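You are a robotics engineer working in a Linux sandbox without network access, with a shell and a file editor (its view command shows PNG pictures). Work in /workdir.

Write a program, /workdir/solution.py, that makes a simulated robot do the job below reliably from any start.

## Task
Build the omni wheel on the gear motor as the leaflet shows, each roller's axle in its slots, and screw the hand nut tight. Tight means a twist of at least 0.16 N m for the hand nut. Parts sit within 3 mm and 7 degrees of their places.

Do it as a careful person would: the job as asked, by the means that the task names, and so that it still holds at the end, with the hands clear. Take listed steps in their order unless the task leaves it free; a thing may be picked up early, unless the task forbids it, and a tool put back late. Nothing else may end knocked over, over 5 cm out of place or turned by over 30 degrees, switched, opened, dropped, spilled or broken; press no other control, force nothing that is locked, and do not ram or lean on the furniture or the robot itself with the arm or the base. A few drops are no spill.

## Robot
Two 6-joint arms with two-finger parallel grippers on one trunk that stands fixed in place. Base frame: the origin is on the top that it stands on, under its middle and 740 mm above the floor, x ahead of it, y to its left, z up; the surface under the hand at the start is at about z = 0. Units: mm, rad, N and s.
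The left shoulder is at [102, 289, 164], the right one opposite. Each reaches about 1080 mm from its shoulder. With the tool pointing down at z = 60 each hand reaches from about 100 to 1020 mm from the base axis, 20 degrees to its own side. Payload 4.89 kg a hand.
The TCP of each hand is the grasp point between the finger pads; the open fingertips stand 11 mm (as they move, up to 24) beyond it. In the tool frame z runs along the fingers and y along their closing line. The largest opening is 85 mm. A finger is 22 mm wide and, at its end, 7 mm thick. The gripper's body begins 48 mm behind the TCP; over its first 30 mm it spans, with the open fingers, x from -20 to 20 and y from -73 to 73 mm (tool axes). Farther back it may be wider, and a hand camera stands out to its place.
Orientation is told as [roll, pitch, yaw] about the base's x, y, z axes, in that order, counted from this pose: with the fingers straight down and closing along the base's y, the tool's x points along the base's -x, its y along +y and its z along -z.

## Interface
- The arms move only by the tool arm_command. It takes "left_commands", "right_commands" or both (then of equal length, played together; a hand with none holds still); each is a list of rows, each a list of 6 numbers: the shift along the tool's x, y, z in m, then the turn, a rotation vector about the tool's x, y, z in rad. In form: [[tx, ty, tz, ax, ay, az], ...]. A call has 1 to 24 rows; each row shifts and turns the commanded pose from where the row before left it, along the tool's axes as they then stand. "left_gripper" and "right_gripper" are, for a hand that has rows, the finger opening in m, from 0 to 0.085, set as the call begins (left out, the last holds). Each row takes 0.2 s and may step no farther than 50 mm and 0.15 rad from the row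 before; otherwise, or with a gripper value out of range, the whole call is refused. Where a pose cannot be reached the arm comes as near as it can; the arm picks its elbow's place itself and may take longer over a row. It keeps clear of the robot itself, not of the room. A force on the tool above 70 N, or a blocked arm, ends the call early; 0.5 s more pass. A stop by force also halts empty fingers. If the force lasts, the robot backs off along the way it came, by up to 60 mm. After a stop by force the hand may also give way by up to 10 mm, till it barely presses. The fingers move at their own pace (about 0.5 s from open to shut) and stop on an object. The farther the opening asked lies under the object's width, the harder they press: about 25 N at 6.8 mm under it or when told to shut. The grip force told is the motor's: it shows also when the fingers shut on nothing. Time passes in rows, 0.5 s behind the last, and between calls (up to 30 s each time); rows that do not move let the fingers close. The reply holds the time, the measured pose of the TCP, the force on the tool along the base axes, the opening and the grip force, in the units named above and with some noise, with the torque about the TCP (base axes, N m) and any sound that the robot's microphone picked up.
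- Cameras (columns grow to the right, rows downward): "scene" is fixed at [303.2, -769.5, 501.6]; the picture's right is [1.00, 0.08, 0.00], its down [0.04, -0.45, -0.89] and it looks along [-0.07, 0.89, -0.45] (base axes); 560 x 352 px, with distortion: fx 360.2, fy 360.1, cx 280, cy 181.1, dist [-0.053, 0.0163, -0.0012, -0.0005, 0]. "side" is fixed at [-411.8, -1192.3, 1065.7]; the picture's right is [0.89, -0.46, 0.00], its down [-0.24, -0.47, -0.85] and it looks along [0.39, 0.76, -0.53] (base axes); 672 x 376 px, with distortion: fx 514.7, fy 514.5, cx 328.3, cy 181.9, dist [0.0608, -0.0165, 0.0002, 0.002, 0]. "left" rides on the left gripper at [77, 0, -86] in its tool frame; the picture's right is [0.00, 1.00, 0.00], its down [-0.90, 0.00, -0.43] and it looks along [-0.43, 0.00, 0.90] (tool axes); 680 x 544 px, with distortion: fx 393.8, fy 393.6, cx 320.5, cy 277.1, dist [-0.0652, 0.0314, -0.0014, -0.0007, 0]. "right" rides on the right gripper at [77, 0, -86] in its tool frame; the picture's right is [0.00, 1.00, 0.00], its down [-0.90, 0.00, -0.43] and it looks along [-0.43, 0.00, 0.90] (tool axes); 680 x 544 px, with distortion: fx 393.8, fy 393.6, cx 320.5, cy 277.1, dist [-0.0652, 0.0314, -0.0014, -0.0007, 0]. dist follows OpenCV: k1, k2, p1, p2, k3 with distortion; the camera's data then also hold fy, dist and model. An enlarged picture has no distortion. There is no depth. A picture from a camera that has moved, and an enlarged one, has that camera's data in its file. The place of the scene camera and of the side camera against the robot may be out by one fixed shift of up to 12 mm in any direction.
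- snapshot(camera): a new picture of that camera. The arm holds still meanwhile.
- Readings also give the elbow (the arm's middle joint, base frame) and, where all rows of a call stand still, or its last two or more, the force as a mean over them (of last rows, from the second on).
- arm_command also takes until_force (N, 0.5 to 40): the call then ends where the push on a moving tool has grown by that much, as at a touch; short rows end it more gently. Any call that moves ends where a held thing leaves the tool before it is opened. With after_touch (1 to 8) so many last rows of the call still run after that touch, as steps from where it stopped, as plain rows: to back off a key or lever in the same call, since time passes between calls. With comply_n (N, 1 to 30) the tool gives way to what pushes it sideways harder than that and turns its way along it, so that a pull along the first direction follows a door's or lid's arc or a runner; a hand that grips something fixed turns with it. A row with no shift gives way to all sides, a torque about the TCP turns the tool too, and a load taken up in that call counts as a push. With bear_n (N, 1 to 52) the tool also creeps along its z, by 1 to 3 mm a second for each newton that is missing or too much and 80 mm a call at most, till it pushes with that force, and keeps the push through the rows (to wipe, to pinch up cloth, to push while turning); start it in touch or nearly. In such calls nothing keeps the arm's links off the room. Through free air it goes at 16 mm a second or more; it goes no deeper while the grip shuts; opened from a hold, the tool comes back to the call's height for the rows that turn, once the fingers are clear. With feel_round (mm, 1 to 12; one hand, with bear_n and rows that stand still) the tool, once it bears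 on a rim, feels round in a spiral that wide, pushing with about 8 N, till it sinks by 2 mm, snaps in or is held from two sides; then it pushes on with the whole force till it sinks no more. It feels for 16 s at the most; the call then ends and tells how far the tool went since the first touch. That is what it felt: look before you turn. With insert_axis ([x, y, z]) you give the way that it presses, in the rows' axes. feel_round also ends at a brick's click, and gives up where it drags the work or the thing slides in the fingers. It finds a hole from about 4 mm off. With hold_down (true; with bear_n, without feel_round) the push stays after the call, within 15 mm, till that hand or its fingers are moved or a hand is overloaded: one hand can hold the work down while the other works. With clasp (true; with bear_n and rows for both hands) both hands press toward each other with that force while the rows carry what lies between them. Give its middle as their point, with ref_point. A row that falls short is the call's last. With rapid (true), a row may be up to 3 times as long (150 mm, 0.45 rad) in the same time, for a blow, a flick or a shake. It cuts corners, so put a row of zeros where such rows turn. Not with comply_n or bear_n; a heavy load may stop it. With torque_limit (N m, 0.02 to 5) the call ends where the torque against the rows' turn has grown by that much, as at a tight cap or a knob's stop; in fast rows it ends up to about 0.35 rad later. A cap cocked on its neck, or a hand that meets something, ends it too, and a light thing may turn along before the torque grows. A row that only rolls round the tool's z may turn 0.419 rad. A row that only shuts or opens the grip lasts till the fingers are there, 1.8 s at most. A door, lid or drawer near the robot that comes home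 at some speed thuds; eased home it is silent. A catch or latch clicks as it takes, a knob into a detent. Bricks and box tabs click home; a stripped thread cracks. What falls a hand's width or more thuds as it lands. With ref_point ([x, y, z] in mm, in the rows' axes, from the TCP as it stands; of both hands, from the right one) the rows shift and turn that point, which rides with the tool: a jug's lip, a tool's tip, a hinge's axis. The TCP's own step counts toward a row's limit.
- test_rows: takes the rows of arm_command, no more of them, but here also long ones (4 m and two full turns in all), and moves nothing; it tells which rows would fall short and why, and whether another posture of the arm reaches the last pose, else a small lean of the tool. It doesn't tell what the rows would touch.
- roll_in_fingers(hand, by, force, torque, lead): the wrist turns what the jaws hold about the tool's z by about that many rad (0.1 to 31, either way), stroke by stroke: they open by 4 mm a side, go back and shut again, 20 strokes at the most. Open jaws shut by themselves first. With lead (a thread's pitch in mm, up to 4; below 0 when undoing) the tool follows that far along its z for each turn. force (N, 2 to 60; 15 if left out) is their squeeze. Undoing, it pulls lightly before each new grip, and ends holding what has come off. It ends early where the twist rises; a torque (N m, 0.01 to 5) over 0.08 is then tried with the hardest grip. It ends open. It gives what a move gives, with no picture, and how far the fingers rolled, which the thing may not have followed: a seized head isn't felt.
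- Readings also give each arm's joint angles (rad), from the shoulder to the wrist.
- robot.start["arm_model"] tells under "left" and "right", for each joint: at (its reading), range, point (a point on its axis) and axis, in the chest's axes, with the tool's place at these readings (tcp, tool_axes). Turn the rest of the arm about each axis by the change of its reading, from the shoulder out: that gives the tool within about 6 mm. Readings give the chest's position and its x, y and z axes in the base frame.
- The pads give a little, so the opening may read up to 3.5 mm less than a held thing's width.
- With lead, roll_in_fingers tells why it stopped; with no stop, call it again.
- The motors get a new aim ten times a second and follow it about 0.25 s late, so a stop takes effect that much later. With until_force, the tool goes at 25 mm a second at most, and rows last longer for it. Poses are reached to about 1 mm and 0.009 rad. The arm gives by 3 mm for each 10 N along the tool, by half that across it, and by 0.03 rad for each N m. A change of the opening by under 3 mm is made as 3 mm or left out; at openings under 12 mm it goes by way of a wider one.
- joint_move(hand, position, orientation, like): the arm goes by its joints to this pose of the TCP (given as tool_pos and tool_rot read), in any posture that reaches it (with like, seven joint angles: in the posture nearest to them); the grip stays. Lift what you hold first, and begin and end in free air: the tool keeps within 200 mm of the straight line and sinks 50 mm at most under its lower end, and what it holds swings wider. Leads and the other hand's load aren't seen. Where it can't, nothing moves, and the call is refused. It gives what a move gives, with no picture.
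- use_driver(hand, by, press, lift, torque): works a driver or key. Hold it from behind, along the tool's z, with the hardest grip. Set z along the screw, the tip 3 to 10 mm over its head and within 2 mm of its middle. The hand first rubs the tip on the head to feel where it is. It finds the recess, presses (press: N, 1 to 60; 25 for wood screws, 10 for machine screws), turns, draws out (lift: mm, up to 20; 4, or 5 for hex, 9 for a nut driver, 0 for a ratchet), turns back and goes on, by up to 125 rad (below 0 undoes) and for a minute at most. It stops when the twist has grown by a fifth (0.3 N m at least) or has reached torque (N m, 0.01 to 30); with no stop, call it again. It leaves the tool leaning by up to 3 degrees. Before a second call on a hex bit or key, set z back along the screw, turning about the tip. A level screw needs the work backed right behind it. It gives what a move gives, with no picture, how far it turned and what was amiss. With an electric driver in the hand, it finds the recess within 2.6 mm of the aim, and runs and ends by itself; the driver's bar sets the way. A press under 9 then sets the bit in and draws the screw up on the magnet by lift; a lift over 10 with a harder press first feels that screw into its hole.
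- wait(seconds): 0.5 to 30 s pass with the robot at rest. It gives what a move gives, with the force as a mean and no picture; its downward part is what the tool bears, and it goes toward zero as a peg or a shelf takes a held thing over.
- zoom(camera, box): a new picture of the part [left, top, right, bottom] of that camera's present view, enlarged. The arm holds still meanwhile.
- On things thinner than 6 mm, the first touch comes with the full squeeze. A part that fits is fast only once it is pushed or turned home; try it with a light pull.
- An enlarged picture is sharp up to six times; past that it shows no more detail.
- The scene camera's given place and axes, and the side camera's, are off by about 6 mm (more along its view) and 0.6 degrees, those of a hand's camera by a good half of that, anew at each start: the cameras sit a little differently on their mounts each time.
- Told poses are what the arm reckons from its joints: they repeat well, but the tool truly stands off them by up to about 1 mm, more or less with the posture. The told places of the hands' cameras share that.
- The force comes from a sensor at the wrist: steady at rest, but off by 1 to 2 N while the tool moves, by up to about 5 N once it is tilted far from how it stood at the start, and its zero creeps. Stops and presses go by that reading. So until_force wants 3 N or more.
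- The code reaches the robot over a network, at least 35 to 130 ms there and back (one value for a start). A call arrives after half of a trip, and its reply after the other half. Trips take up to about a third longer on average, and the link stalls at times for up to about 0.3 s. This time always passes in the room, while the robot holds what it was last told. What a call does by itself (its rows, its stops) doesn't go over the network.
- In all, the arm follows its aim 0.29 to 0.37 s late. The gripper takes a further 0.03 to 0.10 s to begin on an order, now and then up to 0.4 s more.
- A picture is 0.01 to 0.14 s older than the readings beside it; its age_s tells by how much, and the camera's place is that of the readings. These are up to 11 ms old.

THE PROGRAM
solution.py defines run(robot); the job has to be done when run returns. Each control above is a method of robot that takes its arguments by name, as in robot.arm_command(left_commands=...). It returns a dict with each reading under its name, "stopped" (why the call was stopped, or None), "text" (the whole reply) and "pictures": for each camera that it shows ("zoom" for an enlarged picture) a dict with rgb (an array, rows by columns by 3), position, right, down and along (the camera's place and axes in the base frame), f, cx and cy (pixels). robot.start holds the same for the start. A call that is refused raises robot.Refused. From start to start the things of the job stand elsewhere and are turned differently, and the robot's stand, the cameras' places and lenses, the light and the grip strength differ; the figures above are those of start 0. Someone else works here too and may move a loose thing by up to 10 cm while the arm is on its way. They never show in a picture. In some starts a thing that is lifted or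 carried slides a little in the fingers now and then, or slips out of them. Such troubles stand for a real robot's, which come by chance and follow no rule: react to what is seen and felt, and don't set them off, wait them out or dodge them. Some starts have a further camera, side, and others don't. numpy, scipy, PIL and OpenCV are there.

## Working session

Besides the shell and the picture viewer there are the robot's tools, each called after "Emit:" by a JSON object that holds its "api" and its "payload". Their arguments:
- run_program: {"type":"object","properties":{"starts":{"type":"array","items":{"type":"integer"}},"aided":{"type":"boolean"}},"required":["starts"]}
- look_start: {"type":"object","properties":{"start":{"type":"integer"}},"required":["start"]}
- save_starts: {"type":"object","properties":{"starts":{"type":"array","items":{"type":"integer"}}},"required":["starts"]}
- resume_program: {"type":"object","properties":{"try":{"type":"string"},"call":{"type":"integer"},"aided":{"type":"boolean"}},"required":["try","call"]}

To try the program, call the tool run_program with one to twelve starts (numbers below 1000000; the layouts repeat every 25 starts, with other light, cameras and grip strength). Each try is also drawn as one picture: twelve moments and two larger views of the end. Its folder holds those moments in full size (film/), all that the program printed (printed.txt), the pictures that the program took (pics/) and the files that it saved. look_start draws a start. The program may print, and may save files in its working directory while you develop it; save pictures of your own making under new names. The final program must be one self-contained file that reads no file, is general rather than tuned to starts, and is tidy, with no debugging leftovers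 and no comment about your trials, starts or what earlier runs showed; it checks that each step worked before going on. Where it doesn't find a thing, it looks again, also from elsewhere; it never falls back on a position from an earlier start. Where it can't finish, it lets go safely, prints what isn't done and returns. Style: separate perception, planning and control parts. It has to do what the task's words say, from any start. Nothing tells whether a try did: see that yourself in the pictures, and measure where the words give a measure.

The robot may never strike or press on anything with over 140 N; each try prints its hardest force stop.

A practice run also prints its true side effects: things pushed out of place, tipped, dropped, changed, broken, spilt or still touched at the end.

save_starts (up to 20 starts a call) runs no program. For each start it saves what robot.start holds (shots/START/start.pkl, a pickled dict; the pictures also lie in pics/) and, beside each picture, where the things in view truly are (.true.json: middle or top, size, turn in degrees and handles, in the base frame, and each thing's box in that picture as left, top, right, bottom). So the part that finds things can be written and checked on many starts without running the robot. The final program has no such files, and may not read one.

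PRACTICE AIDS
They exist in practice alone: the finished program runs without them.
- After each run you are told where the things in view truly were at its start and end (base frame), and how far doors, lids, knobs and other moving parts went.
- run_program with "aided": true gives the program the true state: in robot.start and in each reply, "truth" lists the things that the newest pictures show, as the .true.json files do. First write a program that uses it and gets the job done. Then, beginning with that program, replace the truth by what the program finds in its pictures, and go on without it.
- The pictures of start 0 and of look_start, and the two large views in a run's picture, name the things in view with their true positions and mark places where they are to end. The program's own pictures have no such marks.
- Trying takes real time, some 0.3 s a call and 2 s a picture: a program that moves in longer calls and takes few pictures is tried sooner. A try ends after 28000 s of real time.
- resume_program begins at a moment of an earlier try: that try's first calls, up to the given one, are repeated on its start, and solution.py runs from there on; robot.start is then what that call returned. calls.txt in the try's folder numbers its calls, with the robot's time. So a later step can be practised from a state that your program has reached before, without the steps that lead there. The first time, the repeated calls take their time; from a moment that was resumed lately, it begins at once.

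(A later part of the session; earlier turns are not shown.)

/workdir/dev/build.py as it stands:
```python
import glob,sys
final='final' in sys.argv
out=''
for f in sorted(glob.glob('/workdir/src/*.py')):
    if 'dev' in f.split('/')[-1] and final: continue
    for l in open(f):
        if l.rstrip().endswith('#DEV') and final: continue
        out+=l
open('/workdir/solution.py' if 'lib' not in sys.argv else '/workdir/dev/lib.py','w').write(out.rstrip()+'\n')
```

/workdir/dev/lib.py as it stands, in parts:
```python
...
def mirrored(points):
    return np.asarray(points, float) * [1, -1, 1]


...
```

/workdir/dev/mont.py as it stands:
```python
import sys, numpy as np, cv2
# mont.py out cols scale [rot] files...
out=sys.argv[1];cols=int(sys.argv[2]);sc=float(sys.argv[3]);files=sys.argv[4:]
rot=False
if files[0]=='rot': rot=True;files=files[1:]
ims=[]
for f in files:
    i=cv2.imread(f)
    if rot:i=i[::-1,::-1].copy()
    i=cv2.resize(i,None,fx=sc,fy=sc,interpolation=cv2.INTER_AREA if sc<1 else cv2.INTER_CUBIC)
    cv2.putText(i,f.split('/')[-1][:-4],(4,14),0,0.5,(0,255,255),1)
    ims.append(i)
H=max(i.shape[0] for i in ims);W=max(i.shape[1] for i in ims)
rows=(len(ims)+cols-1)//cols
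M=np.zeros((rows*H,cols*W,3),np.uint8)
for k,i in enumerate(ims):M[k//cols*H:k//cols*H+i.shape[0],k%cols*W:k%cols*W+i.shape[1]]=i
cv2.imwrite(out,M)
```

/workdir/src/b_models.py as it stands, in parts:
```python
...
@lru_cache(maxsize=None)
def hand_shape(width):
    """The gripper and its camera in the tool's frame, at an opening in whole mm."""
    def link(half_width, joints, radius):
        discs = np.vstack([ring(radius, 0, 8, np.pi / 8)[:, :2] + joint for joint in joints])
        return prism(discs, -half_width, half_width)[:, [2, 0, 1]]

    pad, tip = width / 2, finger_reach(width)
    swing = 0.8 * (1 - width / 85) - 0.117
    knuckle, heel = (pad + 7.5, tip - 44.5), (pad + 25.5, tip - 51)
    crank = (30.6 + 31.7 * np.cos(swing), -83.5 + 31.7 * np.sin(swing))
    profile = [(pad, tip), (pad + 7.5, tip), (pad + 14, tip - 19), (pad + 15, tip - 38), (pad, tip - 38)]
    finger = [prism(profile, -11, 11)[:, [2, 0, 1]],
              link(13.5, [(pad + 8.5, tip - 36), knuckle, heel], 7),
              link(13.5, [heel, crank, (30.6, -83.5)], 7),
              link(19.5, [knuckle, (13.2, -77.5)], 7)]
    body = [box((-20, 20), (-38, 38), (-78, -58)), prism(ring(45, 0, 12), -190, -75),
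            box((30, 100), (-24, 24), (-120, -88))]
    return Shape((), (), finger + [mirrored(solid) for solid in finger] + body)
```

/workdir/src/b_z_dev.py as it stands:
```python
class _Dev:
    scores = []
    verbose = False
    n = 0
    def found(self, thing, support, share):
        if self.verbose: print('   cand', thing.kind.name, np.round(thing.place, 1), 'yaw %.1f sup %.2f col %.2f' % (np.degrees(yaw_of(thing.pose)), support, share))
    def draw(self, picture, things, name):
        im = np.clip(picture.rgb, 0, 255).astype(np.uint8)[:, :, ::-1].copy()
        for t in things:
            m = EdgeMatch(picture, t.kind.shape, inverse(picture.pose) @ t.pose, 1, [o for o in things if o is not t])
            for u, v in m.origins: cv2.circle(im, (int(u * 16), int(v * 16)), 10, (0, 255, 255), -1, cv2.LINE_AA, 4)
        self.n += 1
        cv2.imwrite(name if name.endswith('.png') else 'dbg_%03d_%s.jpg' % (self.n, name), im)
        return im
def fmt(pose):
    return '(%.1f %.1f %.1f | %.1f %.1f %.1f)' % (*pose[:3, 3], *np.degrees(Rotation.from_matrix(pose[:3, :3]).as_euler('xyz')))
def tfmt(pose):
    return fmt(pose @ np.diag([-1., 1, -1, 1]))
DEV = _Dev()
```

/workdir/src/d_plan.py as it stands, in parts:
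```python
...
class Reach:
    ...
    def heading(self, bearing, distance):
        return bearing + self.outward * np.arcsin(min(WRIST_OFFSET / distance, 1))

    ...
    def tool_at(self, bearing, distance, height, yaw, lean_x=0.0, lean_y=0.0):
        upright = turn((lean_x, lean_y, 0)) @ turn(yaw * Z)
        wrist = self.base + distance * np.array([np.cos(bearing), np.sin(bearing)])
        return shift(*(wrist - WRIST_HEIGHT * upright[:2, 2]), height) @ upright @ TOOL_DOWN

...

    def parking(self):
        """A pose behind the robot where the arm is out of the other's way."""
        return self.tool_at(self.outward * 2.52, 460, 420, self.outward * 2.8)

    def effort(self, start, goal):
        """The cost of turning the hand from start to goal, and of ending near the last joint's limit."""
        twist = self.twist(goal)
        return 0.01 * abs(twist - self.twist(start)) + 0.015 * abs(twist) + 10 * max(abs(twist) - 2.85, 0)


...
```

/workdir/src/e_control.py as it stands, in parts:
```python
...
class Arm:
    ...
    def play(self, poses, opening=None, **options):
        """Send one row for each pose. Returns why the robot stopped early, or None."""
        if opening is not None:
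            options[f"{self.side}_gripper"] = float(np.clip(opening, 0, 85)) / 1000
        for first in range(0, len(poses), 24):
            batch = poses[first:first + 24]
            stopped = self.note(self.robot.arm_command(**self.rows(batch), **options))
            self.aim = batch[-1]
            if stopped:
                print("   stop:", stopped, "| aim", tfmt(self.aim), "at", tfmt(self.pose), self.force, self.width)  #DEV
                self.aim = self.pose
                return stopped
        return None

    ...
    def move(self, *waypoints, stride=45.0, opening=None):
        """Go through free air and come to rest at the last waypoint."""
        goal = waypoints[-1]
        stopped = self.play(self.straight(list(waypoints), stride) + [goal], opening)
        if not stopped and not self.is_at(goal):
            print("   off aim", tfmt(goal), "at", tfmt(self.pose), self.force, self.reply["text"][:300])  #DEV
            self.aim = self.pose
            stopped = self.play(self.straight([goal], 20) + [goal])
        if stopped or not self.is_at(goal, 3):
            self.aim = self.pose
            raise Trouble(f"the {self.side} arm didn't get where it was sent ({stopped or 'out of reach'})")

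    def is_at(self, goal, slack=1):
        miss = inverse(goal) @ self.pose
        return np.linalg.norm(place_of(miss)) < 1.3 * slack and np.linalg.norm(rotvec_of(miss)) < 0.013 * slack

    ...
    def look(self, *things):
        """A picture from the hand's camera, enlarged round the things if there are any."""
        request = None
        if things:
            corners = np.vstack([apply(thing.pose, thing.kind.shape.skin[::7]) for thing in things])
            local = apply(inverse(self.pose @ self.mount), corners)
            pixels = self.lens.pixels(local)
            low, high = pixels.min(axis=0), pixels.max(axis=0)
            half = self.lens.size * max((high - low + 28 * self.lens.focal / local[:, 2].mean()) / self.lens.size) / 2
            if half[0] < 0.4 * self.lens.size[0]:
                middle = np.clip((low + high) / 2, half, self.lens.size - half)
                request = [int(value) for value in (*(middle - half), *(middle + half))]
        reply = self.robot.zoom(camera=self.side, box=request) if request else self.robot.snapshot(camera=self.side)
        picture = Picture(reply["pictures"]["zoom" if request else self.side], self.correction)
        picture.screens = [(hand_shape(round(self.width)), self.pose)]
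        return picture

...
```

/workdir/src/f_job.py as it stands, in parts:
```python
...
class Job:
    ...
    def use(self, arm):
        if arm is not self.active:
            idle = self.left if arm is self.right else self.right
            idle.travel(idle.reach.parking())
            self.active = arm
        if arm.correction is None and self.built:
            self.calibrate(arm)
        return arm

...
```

View /workdir/runs/009_start1/film.png

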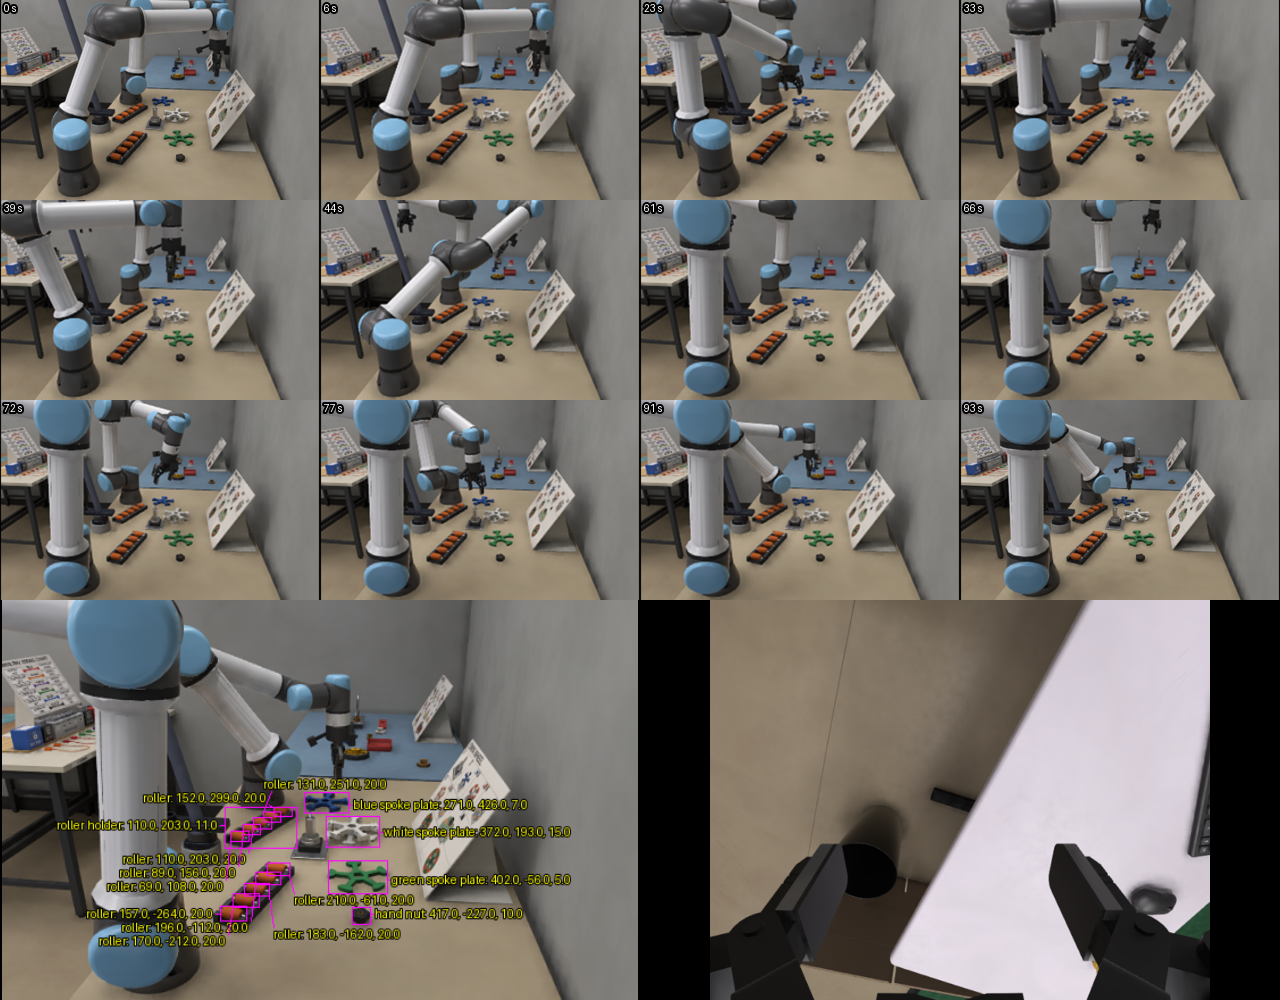

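View /workdir/runs/009_start1/dbg_001_pick.jpg

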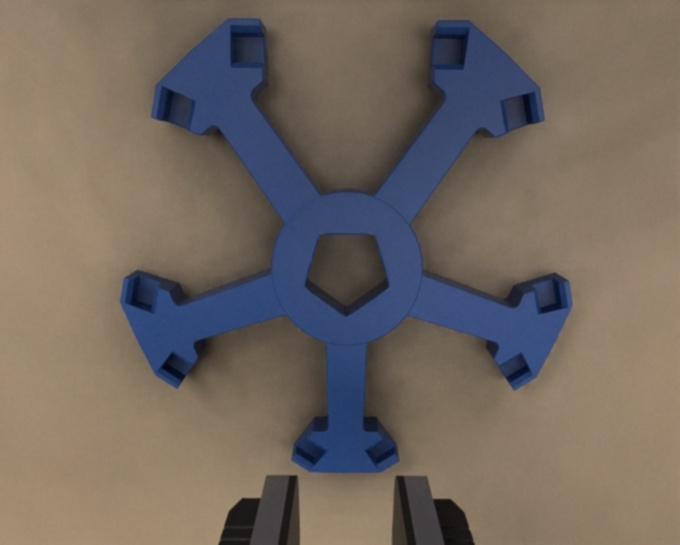

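```bash
cd /workdir; python3 - <<'E'
s=open('src/b_models.py').read()
s=s.replace('''def hand_shape(width):
    """The gripper and its camera in the tool's frame, at an opening in whole mm."""''','''def hand_shape(width, fingers_only=False):
    """The gripper and its camera in the tool's frame, at an opening in whole mm."""''')
s=s.replace("finger + [mirrored(solid) for solid in finger] + body)","finger + [mirrored(solid) for solid in finger] + ([] if fingers_only else body))")
open('src/b_models.py','w').write(s)
s=open('src/e_control.py').read()
s=s.replace("hand_shape(round(self.width)), self.pose","hand_shape(round(self.width), True), self.pose")
s=s.replace('''        if not stopped and not self.is_at(goal):
            print("   off aim", tfmt(goal), "at", tfmt(self.pose), self.force, self.reply["text"][:300])  #DEV
''','''        if not stopped and not self.is_at(goal):
            print("   lagging", tfmt(goal), "at", tfmt(self.pose), self.force, DEV.notes(self.reply))  #DEV
            stopped = self.play([goal] * 2)
        if not stopped and not self.is_at(goal):
            print("   off aim", tfmt(goal), "at", tfmt(self.pose), self.force, DEV.notes(self.reply))  #DEV
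''')
s=s.replace('''            self.aim = batch[-1]
''','''            self.aim = batch[-1]
            if DEV.notes(self.reply) and not stopped: print("   note:", DEV.notes(self.reply))  #DEV
''').replace('''self.force, self.width)  #DEV
                self.aim = self.pose''','''self.force, self.width, DEV.notes(self.reply)[len(stopped):])  #DEV
                self.aim = self.pose''')
open('src/e_control.py','w').write(s)
s=open('src/b_z_dev.py').read()
s=s.replace("    def draw(","""    def notes(self, reply):
        return ' / '.join(l for l in reply['text'].split('\\n') if l.strip() and not l.startswith(('left_', 'right_', 'chest', 'time_s')))
    def draw(""")
open('src/b_z_dev.py','w').write(s)
s=open('src/d_plan.py').read()
i=s.index("    def parking(self):");j=s.index("    def effort(")
s=s[:i]+'''    def parking(self, far):
        """A pose where the arm is out of the other's way: ahead of its foot, or far, behind the robot."""
        bearing, distance = (self.outward * 2.52, 450) if far else (0, 360)
        return self.tool_at(bearing, distance, 420, self.heading(bearing, distance))

'''+s[j:]
open('src/d_plan.py','w').write(s)
s=open('src/f_job.py').read()
s=s.replace("idle.reach.parking()","idle.reach.parking(idle is self.left)")
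open('src/f_job.py','w').write(s)
E
python3 dev/build.py
```

```text
(no output)
```

Emit:
{"api": "run_program", "payload": {"starts": [1]}}

```text
start 1: the program ran to its end; ended at 405 s after 273 calls; force stops 0; side effects: none; picture: runs/010_start1/film.png
truly, at the start (base frame, mm): blue spoke plate middle [271.0, 426.0, 7.0], turned -94.0 degrees; roller middle [152.0, 299.0, 20.0], turned -114.0 degrees; roller middle [131.0, 251.0, 20.0], turned -114.0 degrees; roller middle [110.0, 203.0, 20.0], turned -114.0 degrees; roller middle [89.0, 156.0, 20.0], turned -114.0 degrees; roller middle [69.0, 108.0, 20.0], turned -114.0 degrees; white spoke plate middle [372.0, 193.0, 15.0], turned -58.0 degrees; roller middle [210.0, -61.0, 20.0], turned -105.0 degrees; roller middle [196.0, -112.0, 20.0], turned -105.0 degrees; roller middle [183.0, -162.0, 20.0], turned -105.0 degrees; roller middle [170.0, -212.0, 20.0], turned -105.0 degrees; roller middle [157.0, -264.0, 20.0], turned -105.0 degrees; green spoke plate middle [402.0, -56.0, 5.0], turned -113.0 degrees; hand nut middle [417.0, -227.0, 10.0], turned 78.0 degrees; leaflet middle [645.0, 75.0, 133.0], turned -88.0 degrees
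truly, at the end (base frame, mm): blue spoke plate middle [273.0, 81.0, 53.0], turned -162.0 degrees; roller middle [327.0, 99.0, 85.0], turned -162.0 degrees; roller middle [236.0, 31.0, 85.0], turned -126.0 degrees; roller middle [271.0, 20.0, 56.0], turned -89.0 degrees; roller middle [234.0, 129.0, 56.0], turned 126.0 degrees; roller middle [304.0, 128.0, 56.0], turned -126.0 degrees; white spoke plate middle [270.0, 80.0, 75.0], turned 54.0 degrees; roller middle [327.0, 60.0, 56.0], turned -18.0 degrees; roller middle [213.0, 60.0, 56.0], turned 19.0 degrees; roller middle [213.0, 98.0, 85.0], turned -18.0 degrees; roller middle [305.0, 31.0, 85.0], turned -54.0 degrees; roller middle [157.0, -264.0, 20.0], turned -105.0 degrees; green spoke plate middle [402.0, -56.0, 5.0], turned -113.0 degrees; hand nut middle [417.0, -227.0, 10.0], turned 78.0 degrees; roller holder middle [183.0, -162.0, 11.0], turned -105.0 degrees
seated (0.4 -0.2 -0.3 | 0.0 -0.7 -0.3) 0.80 plate (270.7 78.8 60.6 | -0.0 -0.0 161.9)
grasp roller right 3 (168.5 -211.3 35.8 | -6.9 0.0 -15.1) cost 0.12 2.0
   note: right joints allow a turn about the tool's z of: [2.094, -3.84]
   close look (168.0 -213.1 20.0 | 0.0 0.0 164.9) (170.0 -213.0 20.1 | 0.0 0.0 165.3) 0.94
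   note: right joints allow a turn about the tool's z of: [2.094, -3.84]
   lagging (171.9 -206.0 80.5 | -6.9 0.0 -14.7) at (172.9 -206.4 81.2 | -6.9 -0.2 -14.6) [ 0.4 -0.1  0.4] right joints allow a turn about the tool's z of: [2.094, -3.84]
   note: right joints allow a turn about the tool's z of: [2.094, -3.84]
   off aim (171.9 -206.0 80.5 | -6.9 0.0 -14.7) at (172.9 -206.4 81.2 | -6.9 -0.2 -14.6) [0.2 0.2 0.1] right joints allow a turn about the tool's z of: [2.094, -3.84]
   note: right joints allow a turn about the tool's z of: [2.094, -3.84]
   note: right joints allow a turn about the tool's z of: [2.094, -3.84]
   note: right joints allow a turn about the tool's z of: [2.094, -3.84]
   grip 0 -> 27.6 37.8 [0.1 0.2 0.2]
   note: right joints allow a turn about the tool's z of: [2.094, -3.84]
   setting (308.2 27.0 99.6 | 13.8 -0.0 35.9) 3.3754885842115137
   note: right joints allow a turn about the tool's z of: [2.967, -2.967]
   held (-0.0 -0.2 -0.4 | -0.0 0.2 -0.3) 0.86 27.6
   plate (270.6 79.2 60.7 | 0.1 -0.1 161.9) 0.89
   note: right joints allow a turn about the tool's z of: [2.967, -2.967]
   stop: stopped in row 11 (right hand): the force on the tool changed by as much as was asked; the commanded pose now lies on the row's line, as far along as the tool got | aim (308.1 27.5 98.7 | 13.8 -0.2 36.2) at (307.6 27.5 100.7 | 13.8 -0.1 36.4) [-0.2  0.2  1. ] 27.6 anded pose now lies on the row's line, as far along as the tool got
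   down True (-0.5 0.4 0.4 | 0.0 0.1 0.2) [-0.2  0.2  1. ] [ 0.01 -0.03  0.02]
   note: right joints allow a turn about the tool's z of: [2.967, -2.967]
   grip 35.1 -> 35.3 0.1 [-0.3 -0.1  0.5]
   note: right joints allow a turn about the tool's z of: [2.967, -2.967]
   note: right joints allow a turn about the tool's z of: [2.967, -2.967]
   seated (-0.5 -0.2 -0.1 | -0.0 -0.3 0.1) 0.78 plate (270.2 79.5 60.3 | 0.1 -0.1 162.1)
grasp roller right 21 (153.5 -262.1 31.4 | -13.8 0.0 -15.6) cost 0.44 2.0
   note: right joints allow a turn about the tool's z of: [2.094, -3.84]
   close look (152.4 -266.2 14.1 | 0.0 0.0 164.4) (159.2 -267.3 14.1 | 0.0 0.0 164.7) 0.59
Not done: the roller isn't where it was.
```

```bash
cd /workdir; grep -v "note: .* joints allow a turn about the tool's z of: \[[-0-9., ]*\]$" runs/010_start1/printed.txt | sed -e 's/right joints allow.*//; s/left joints allow.*//; s/the force on the tool changed.*tool got |/TOUCH/; s/anded pose.*//' | cut -c1-220 | sed -n '1,110p'
```

```text
[(np.float64(4.4), 0.63), (np.float64(18.0), 1.0), (np.float64(18.3), 1.0), (np.float64(18.4), 1.0), (np.float64(26.2), 0.69), (np.float64(43.3), 0.62), (np.float64(55.0), 0.64), (np.float64(63.0), 0.62)]
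calibrated right (-0.6 3.6 1.9 | -0.1 -0.2 0.2) ['(269.7 79.4 -0.1 | 0.0 0.0 -0.2)', '(269.8 79.4 0.3 | 0.0 0.0 18.0)'] 0.8934077099468332
   lagging (370.0 290.0 340.0 | 0.0 0.0 0.0) at (369.4 291.2 339.9 | 0.1 0.1 0.2) [ 0.   0.2 -0.2] 
   roller (207.8 -62.1 20.0 | 0.0 0.0 165.1) 1.51
   green plate (402.8 -52.8 0.0 | 0.0 0.0 66.9) 1.5
   roller (194.4 -112.5 20.0 | 0.0 0.0 165.1) 1.48
   roller (168.0 -213.1 20.0 | 0.0 0.0 164.9) 1.45
   hand nut (416.2 -229.2 0.0 | 0.0 0.0 6.2) 1.43
   roller (152.4 -266.2 14.1 | 0.0 0.0 164.4) 1.42
   roller (181.8 -162.7 20.0 | 0.0 0.0 165.1) 1.42
   blue plate (270.7 422.3 0.0 | 0.0 0.0 14.0) 1.41
   roller (150.6 298.5 20.0 | 0.0 0.0 155.2) 1.41
   white plate (371.3 191.6 0.0 | 0.0 0.0 49.9) 1.41
   roller (129.4 251.1 20.0 | 0.0 0.0 154.9) 1.38
   roller (86.8 155.6 20.0 | 0.0 0.0 154.9) 1.34
   roller (108.8 202.0 20.0 | 0.0 0.0 156.9) 1.33
   roller (67.6 106.6 20.0 | 0.0 0.0 155.2) 1.27
   lagging (420.0 -420.0 420.0 | 0.0 0.0 -20.7) at (369.7 290.2 399.8 | 0.2 0.0 0.2) [-0.1  0.4 -0.3] right hand out of reach, approached as far as the arm can: row 2 (row 2: joint 3 at its end (1 is at the shoulder); sh
   off aim (420.0 -420.0 420.0 | 0.0 0.0 -20.7) at (369.6 289.9 399.5 | 0.1 0.1 0.2) [ 0.1  0.3 -0.3] 
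   lagging (314.6 39.5 185.0 | 0.0 17.2 -39.9) at (313.7 39.4 184.0 | 0.1 17.3 -40.0) [-0.4 -0.7  1. ] 
   off aim (314.6 39.5 185.0 | 0.0 17.2 -39.9) at (313.7 39.5 184.1 | 0.1 17.3 -40.0) [-0.6 -0.5  1. ] 
calibrated left (-0.9 2.9 -2.8 | -0.3 0.3 -0.3) ['(270.7 82.2 -0.3 | 0.0 0.0 -0.1)', '(270.7 82.0 0.3 | 0.0 0.0 17.9)'] 0.8818130460031749
grasp blue plate left 5 (313.2 432.9 28.7 | 0.0 11.5 14.0) cost 0.40 2.0
   close look (270.7 422.3 0.0 | 0.0 0.0 14.0) (270.9 424.4 0.1 | 0.0 0.0 14.1) 0.89
   grip 0 -> 13.6 37.9 [ 0.3 -0.2  0.7]
   setting (296.5 46.5 74.0 | -0.0 11.5 -54.1) 6.663512807321883
   lagging (296.5 46.5 153.2 | -0.0 11.5 -54.1) at (296.1 46.9 154.4 | -0.1 11.2 -53.9) [ 0.  -0.4 -0.7] 
   off aim (296.5 46.5 153.2 | -0.0 11.5 -54.1) at (296.1 47.0 154.5 | -0.0 11.2 -53.9) [-0.4 -0.5 -0.6] 
   held (-1.6 0.9 0.1 | -0.1 0.1 0.6) 0.91 13.6
   held (0.2 -0.0 -0.0 | -0.1 -0.1 0.0) 0.90 13.6
   stop: stopped in row 16 (left hand): TOUCH aim (296.1 44.6 72.0 | 0.1 11.4 -54.6) at (296.5 44.0 74.9 | 0.2 11.6 -54.9) [-0.1 -1.1  1.1] 13.6 nded pose now lies on the row's line, as far along as the tool got
   down True (271.3 81.6 46.4 | 0.1 0.2 -54.4) seat (270.7 82.0 45.3 | 0.0 0.0 -54.1) [-0.1 -1.1  1.1] [ 0.04 -0.05 -0.02]
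   grip 20.0 -> 20.3 0.0 [ 0.  -0.7  0.4]
   seated (271.3 82.2 46.2 | 0.1 0.1 -54.4) 0.93
   lagging (-305.8 682.0 420.0 | 0.0 0.0 160.8) at (-307.2 683.3 419.6 | 0.2 -0.1 160.8) [0.2 0.5 0.3] 
   off aim (-305.8 682.0 420.0 | 0.0 0.0 160.8) at (-306.9 683.2 419.3 | 0.1 -0.1 160.7) [ 0.  -0.2 -0.1] 
grasp roller right 0 (207.8 -62.1 35.9 | 0.0 0.0 -14.9) cost 0.00 2.0
   lagging (207.8 -62.1 120.9 | 0.0 0.0 -14.9) at (204.7 -63.1 122.0 | -0.1 0.2 -14.8) [-0.1  1.4  0.5] 
   off aim (207.8 -62.1 120.9 | 0.0 0.0 -14.9) at (205.0 -63.1 122.1 | -0.1 0.2 -14.8) [-0.2  1.1  0.8] 
   close look (207.8 -62.1 20.0 | 0.0 0.0 165.1) (209.6 -62.2 20.1 | 0.0 0.0 165.0) 0.98
   grip 0 -> 27.6 38.3 [-0.1  0.6  1.3]
   setting (332.0 61.9 70.0 | 13.8 -0.1 71.6) 3.647608444538216
   held (-1.2 -0.3 0.2 | 0.0 -0.2 -0.0) 0.85 27.6
   plate (270.2 79.6 46.6 | -0.1 0.1 -54.6) 0.91
   stop: stopped in row 11 (right hand): TOUCH aim (331.1 60.5 68.6 | 14.0 0.2 71.5) at (331.8 61.1 69.5 | 13.6 0.1 71.5) [-0.9  0.6  0.3] 27.6 
   down True (0.8 -0.8 -0.5 | -0.4 -0.1 -0.0) [-0.9  0.6  0.3] [-0.03 -0.06  0.02]
   grip 35.1 -> 35.3 0.1 [-0.4 -0.1 -0.5]
   seated (1.1 0.6 0.0 | -0.0 -0.5 0.1) 0.84 plate (269.6 79.5 46.6 | -0.1 0.0 -54.3)
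grasp roller right 0 (86.8 155.6 35.9 | 0.0 0.0 154.9) cost 0.00 2.0
   close look (86.8 155.6 20.0 | 0.0 0.0 154.9) (89.2 155.1 20.1 | 0.0 0.0 156.3) 0.97
   lagging (89.2 155.1 81.0 | 0.0 0.0 156.3) at (89.5 154.2 82.3 | 0.3 -0.4 156.4) [-0.1  0.1  0.3] 
   off aim (89.2 155.1 81.0 | 0.0 0.0 156.3) at (89.5 154.3 82.4 | 0.2 -0.4 156.4) [-0.6  0.4  0.3] 
   grip 0 -> 27.6 38.2 [0.  0.4 0.9]
   setting (232.3 131.4 70.5 | -13.7 0.1 35.7) 3.64760844453817
   held (-0.2 -0.5 -0.9 | 0.0 -0.1 -0.0) 0.88 27.6
   plate (270.1 79.0 46.5 | 0.2 -0.1 -54.3) 0.87
   down False (0.0 0.7 -0.8 | -0.0 0.1 0.1) [0.2 1.5 1.3] [-0.14  0.11 -0.03]
   grip 35.1 -> 35.3 0.0 [0.5 1.  0. ]
   seated (0.0 -0.4 0.2 | -0.0 -0.7 0.1) 0.86 plate (270.2 79.0 46.3 | -0.0 -0.0 -54.3)
grasp roller right 0 (108.8 202.0 35.9 | 0.0 0.0 -23.1) cost 0.00 2.0
   close look (108.8 202.0 20.0 | 0.0 0.0 156.9) (110.1 202.8 20.1 | 0.0 0.0 156.2) 0.96
   grip 0 -> 27.6 38.2 [-0.1  0.4  0.4]
   setting (269.8 15.0 70.2 | 13.7 -0.0 -0.3) 3.6476084445381876
   held (-0.2 -0.3 -0.4 | -0.0 0.4 -0.4) 0.86 27.6
   plate (270.0 79.3 46.4 | -0.1 0.1 -54.3) 0.88
   stop: stopped in row 11 (right hand): TOUCH aim (269.8 15.5 69.2 | 13.8 -0.4 0.0) at (270.6 16.1 72.5 | 13.8 -0.5 0.3) [-0.1  0.3  0.5] 27.6 
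   down True (0.8 1.0 1.7 | 0.0 -0.1 0.3) [-0.1  0.3  0.5] [-0.1  -0.02  0.01]
   grip 35.1 -> 35.3 0.1 [-0.3  0.1  1.1]
   seated (0.4 0.7 0.8 | -0.0 -0.1 0.1) 0.86 plate (269.7 80.0 46.2 | -0.0 0.1 -53.6)
grasp roller right 0 (67.6 106.6 35.9 | 0.0 0.0 -24.8) cost 0.00 2.0
   close look (67.6 106.6 20.0 | 0.0 0.0 155.2) (68.5 107.3 20.1 | 0.0 0.0 156.2) 1.00
   grip 0 -> 27.6 38.0 [0.  0.3 1. ]
   setting (307.0 132.0 70.1 | -13.8 0.1 -35.6) 3.647608444538193
   held (0.7 -0.3 0.2 | 0.0 0.2 0.4) 0.83 27.6
   plate (269.3 79.7 46.7 | -0.2 -0.1 -53.7) 0.88
   stop: stopped in row 11 (right hand): TOUCH aim (306.2 132.5 68.6 | -14.0 -0.3 -36.0) at (306.5 132.9 71.1 | -13.9 -0.4 -36.1) [ 0.9 -0.4 -0.3] 27.6 
   down True (0.0 0.3 1.1 | 0.1 -0.0 -0.1) [ 0.9 -0.4 -0.3] [-0.08  0.18  0.01]
   grip 35.1 -> 35.3 0.1 [ 1.1  0.2 -0.6]
   seated (0.2 -0.3 0.7 | 0.0 -0.2 -0.1) 0.87 plate (269.3 79.4 46.3 | -0.2 -0.0 -53.8)
grasp roller right 0 (194.4 -112.5 35.9 | 0.0 0.0 -14.9) cost 0.00 2.0
   close look (194.4 -112.5 20.0 | 0.0 0.0 165.1) (196.1 -112.4 20.1 | 0.0 0.0 165.1) 0.94
   grip 0 -> 27.6 37.7 [-0.2  0.4  0.4]
   setting (208.6 59.4 70.3 | -13.6 0.1 108.2) 3.647608444538209
   lagging (208.6 59.4 96.3 | -13.6 0.1 108.2) at (207.5 59.4 97.1 | -13.7 0.1 108.1) [-0.1  0.3  1. ] 
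   off aim (208.6 59.4 96.3 | -13.6 0.1 108.2) at (207.5 59.4 97.2 | -13.7 0.1 108.1) [-0.3  0.7  0.7] 
   held (1.1 -0.0 -1.0 | -0.0 -0.3 0.4) 0.87 27.6
   plate (270.0 79.4 46.7 | 0.2 0.1 -53.8) 0.86
   stop: stopped in row 11 (right hand): TOUCH aim (209.3 58.3 69.8 | -13.9 0.1 107.8) at (209.6 58.1 72.0 | -13.7 0.0 107.6) [0.2 0.4 2.4] 27.6 nded pose now lies on the row's line, as far along as the tool got
   down True (-0.3 -0.3 0.6 | 0.2 -0.0 -0.2) [0.2 0.4 2.4] [-0.01 -0.01 -0.01]
   grip 35.1 -> 35.3 0.2 [0.  0.6 1.1]
   seated (-0.3 -0.8 0.0 | 0.0 -0.1 -0.1) 0.88 plate (270.0 79.3 46.3 | 0.0 0.1 -53.9)
grasp white plate right 0 (374.1 230.0 38.0 | 0.0 0.0 85.9) cost 0.00 2.0
   close look (371.3 191.6 0.0 | 0.0 0.0 49.9) (371.6 192.3 0.3 | 0.0 0.0 49.9) 0.91
   grip 0 -> 13.6 37.9 [-0.6 -0.1  0.5]
   setting (234.1 70.1 96.7 | 0.0 0.0 -161.9) 5.326735454527782
   held (0.0 0.2 0.2 | 0.1 -0.2 0.0) 0.98 13.6
   held (-0.1 0.4 -0.1 | -0.0 -0.0 -0.0) 0.96 13.6
   stop: stopped in row 4 (right hand): TOUCH aim (234.1 70.6 94.4 | 0.0 0.2 -162.0) at (233.8 69.3 132.0 | 0.3 0.1 -162.1) [ 0.1 -2.4 -1.1] 13.6 
   down True (270.5 80.4 94.2 | 0.3 0.1 161.9) seat (270.7 82.0 58.7 | 0.0 0.0 162.1) [ 0.1 -2.4 -1.1] [-0.21  0.05 -0.09]
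   grip 20.0 -> 19.6 0.0 [-0.6 -0.1  0. ]
   seated (270.3 79.3 60.2 | -0.0 -0.0 161.6) 0.90
grasp roller right 0 (129.4 251.1 35.9 | 0.0 0.0 154.9) cost 0.00 2.0
   close look (129.4 251.1 20.0 | 0.0 0.0 154.9) (131.2 250.8 20.1 | 0.0 0.0 156.4) 0.98
   lagging (131.2 250.8 81.0 | 0.0 0.0 156.4) at (131.0 252.1 81.5 | -0.2 -0.2 156.3) [-0.6  0.6  0.1] 
   off aim (131.2 250.8 81.0 | 0.0 0.0 156.4) at (131.0 252.2 81.8 | -0.2 -0.2 156.3) [-0.4  0.4  0.1] 
   grip 0 -> 27.6 37.7 [-0.1  0.2  0.6]
   setting (232.3 27.9 99.2 | -13.8 -0.0 143.6) 3.3754885842115314
   held (0.4 -0.2 -0.7 | -0.0 0.3 -0.4) 0.86 27.6
   plate (270.6 79.5 60.5 | -0.0 -0.1 161.6) 0.89
   stop: stopped in row 11 (right hand): TOUCH aim (232.9 27.4 98.6 | -13.7 -0.3 144.1) at (233.2 27.2 100.7 | -13.9 0.1 144.2) [0.6 0.5 1.5] 27.6 
```

```bash
cd /workdir; ls runs/010_start1/*.jpg | wc -l; python3 dev/mont.py v/a.png 3 0.8 $(ls runs/010_start1/dbg_*.jpg | sed -n '2,4p;6,7p;21,23p;34p')
```

```text
36
```

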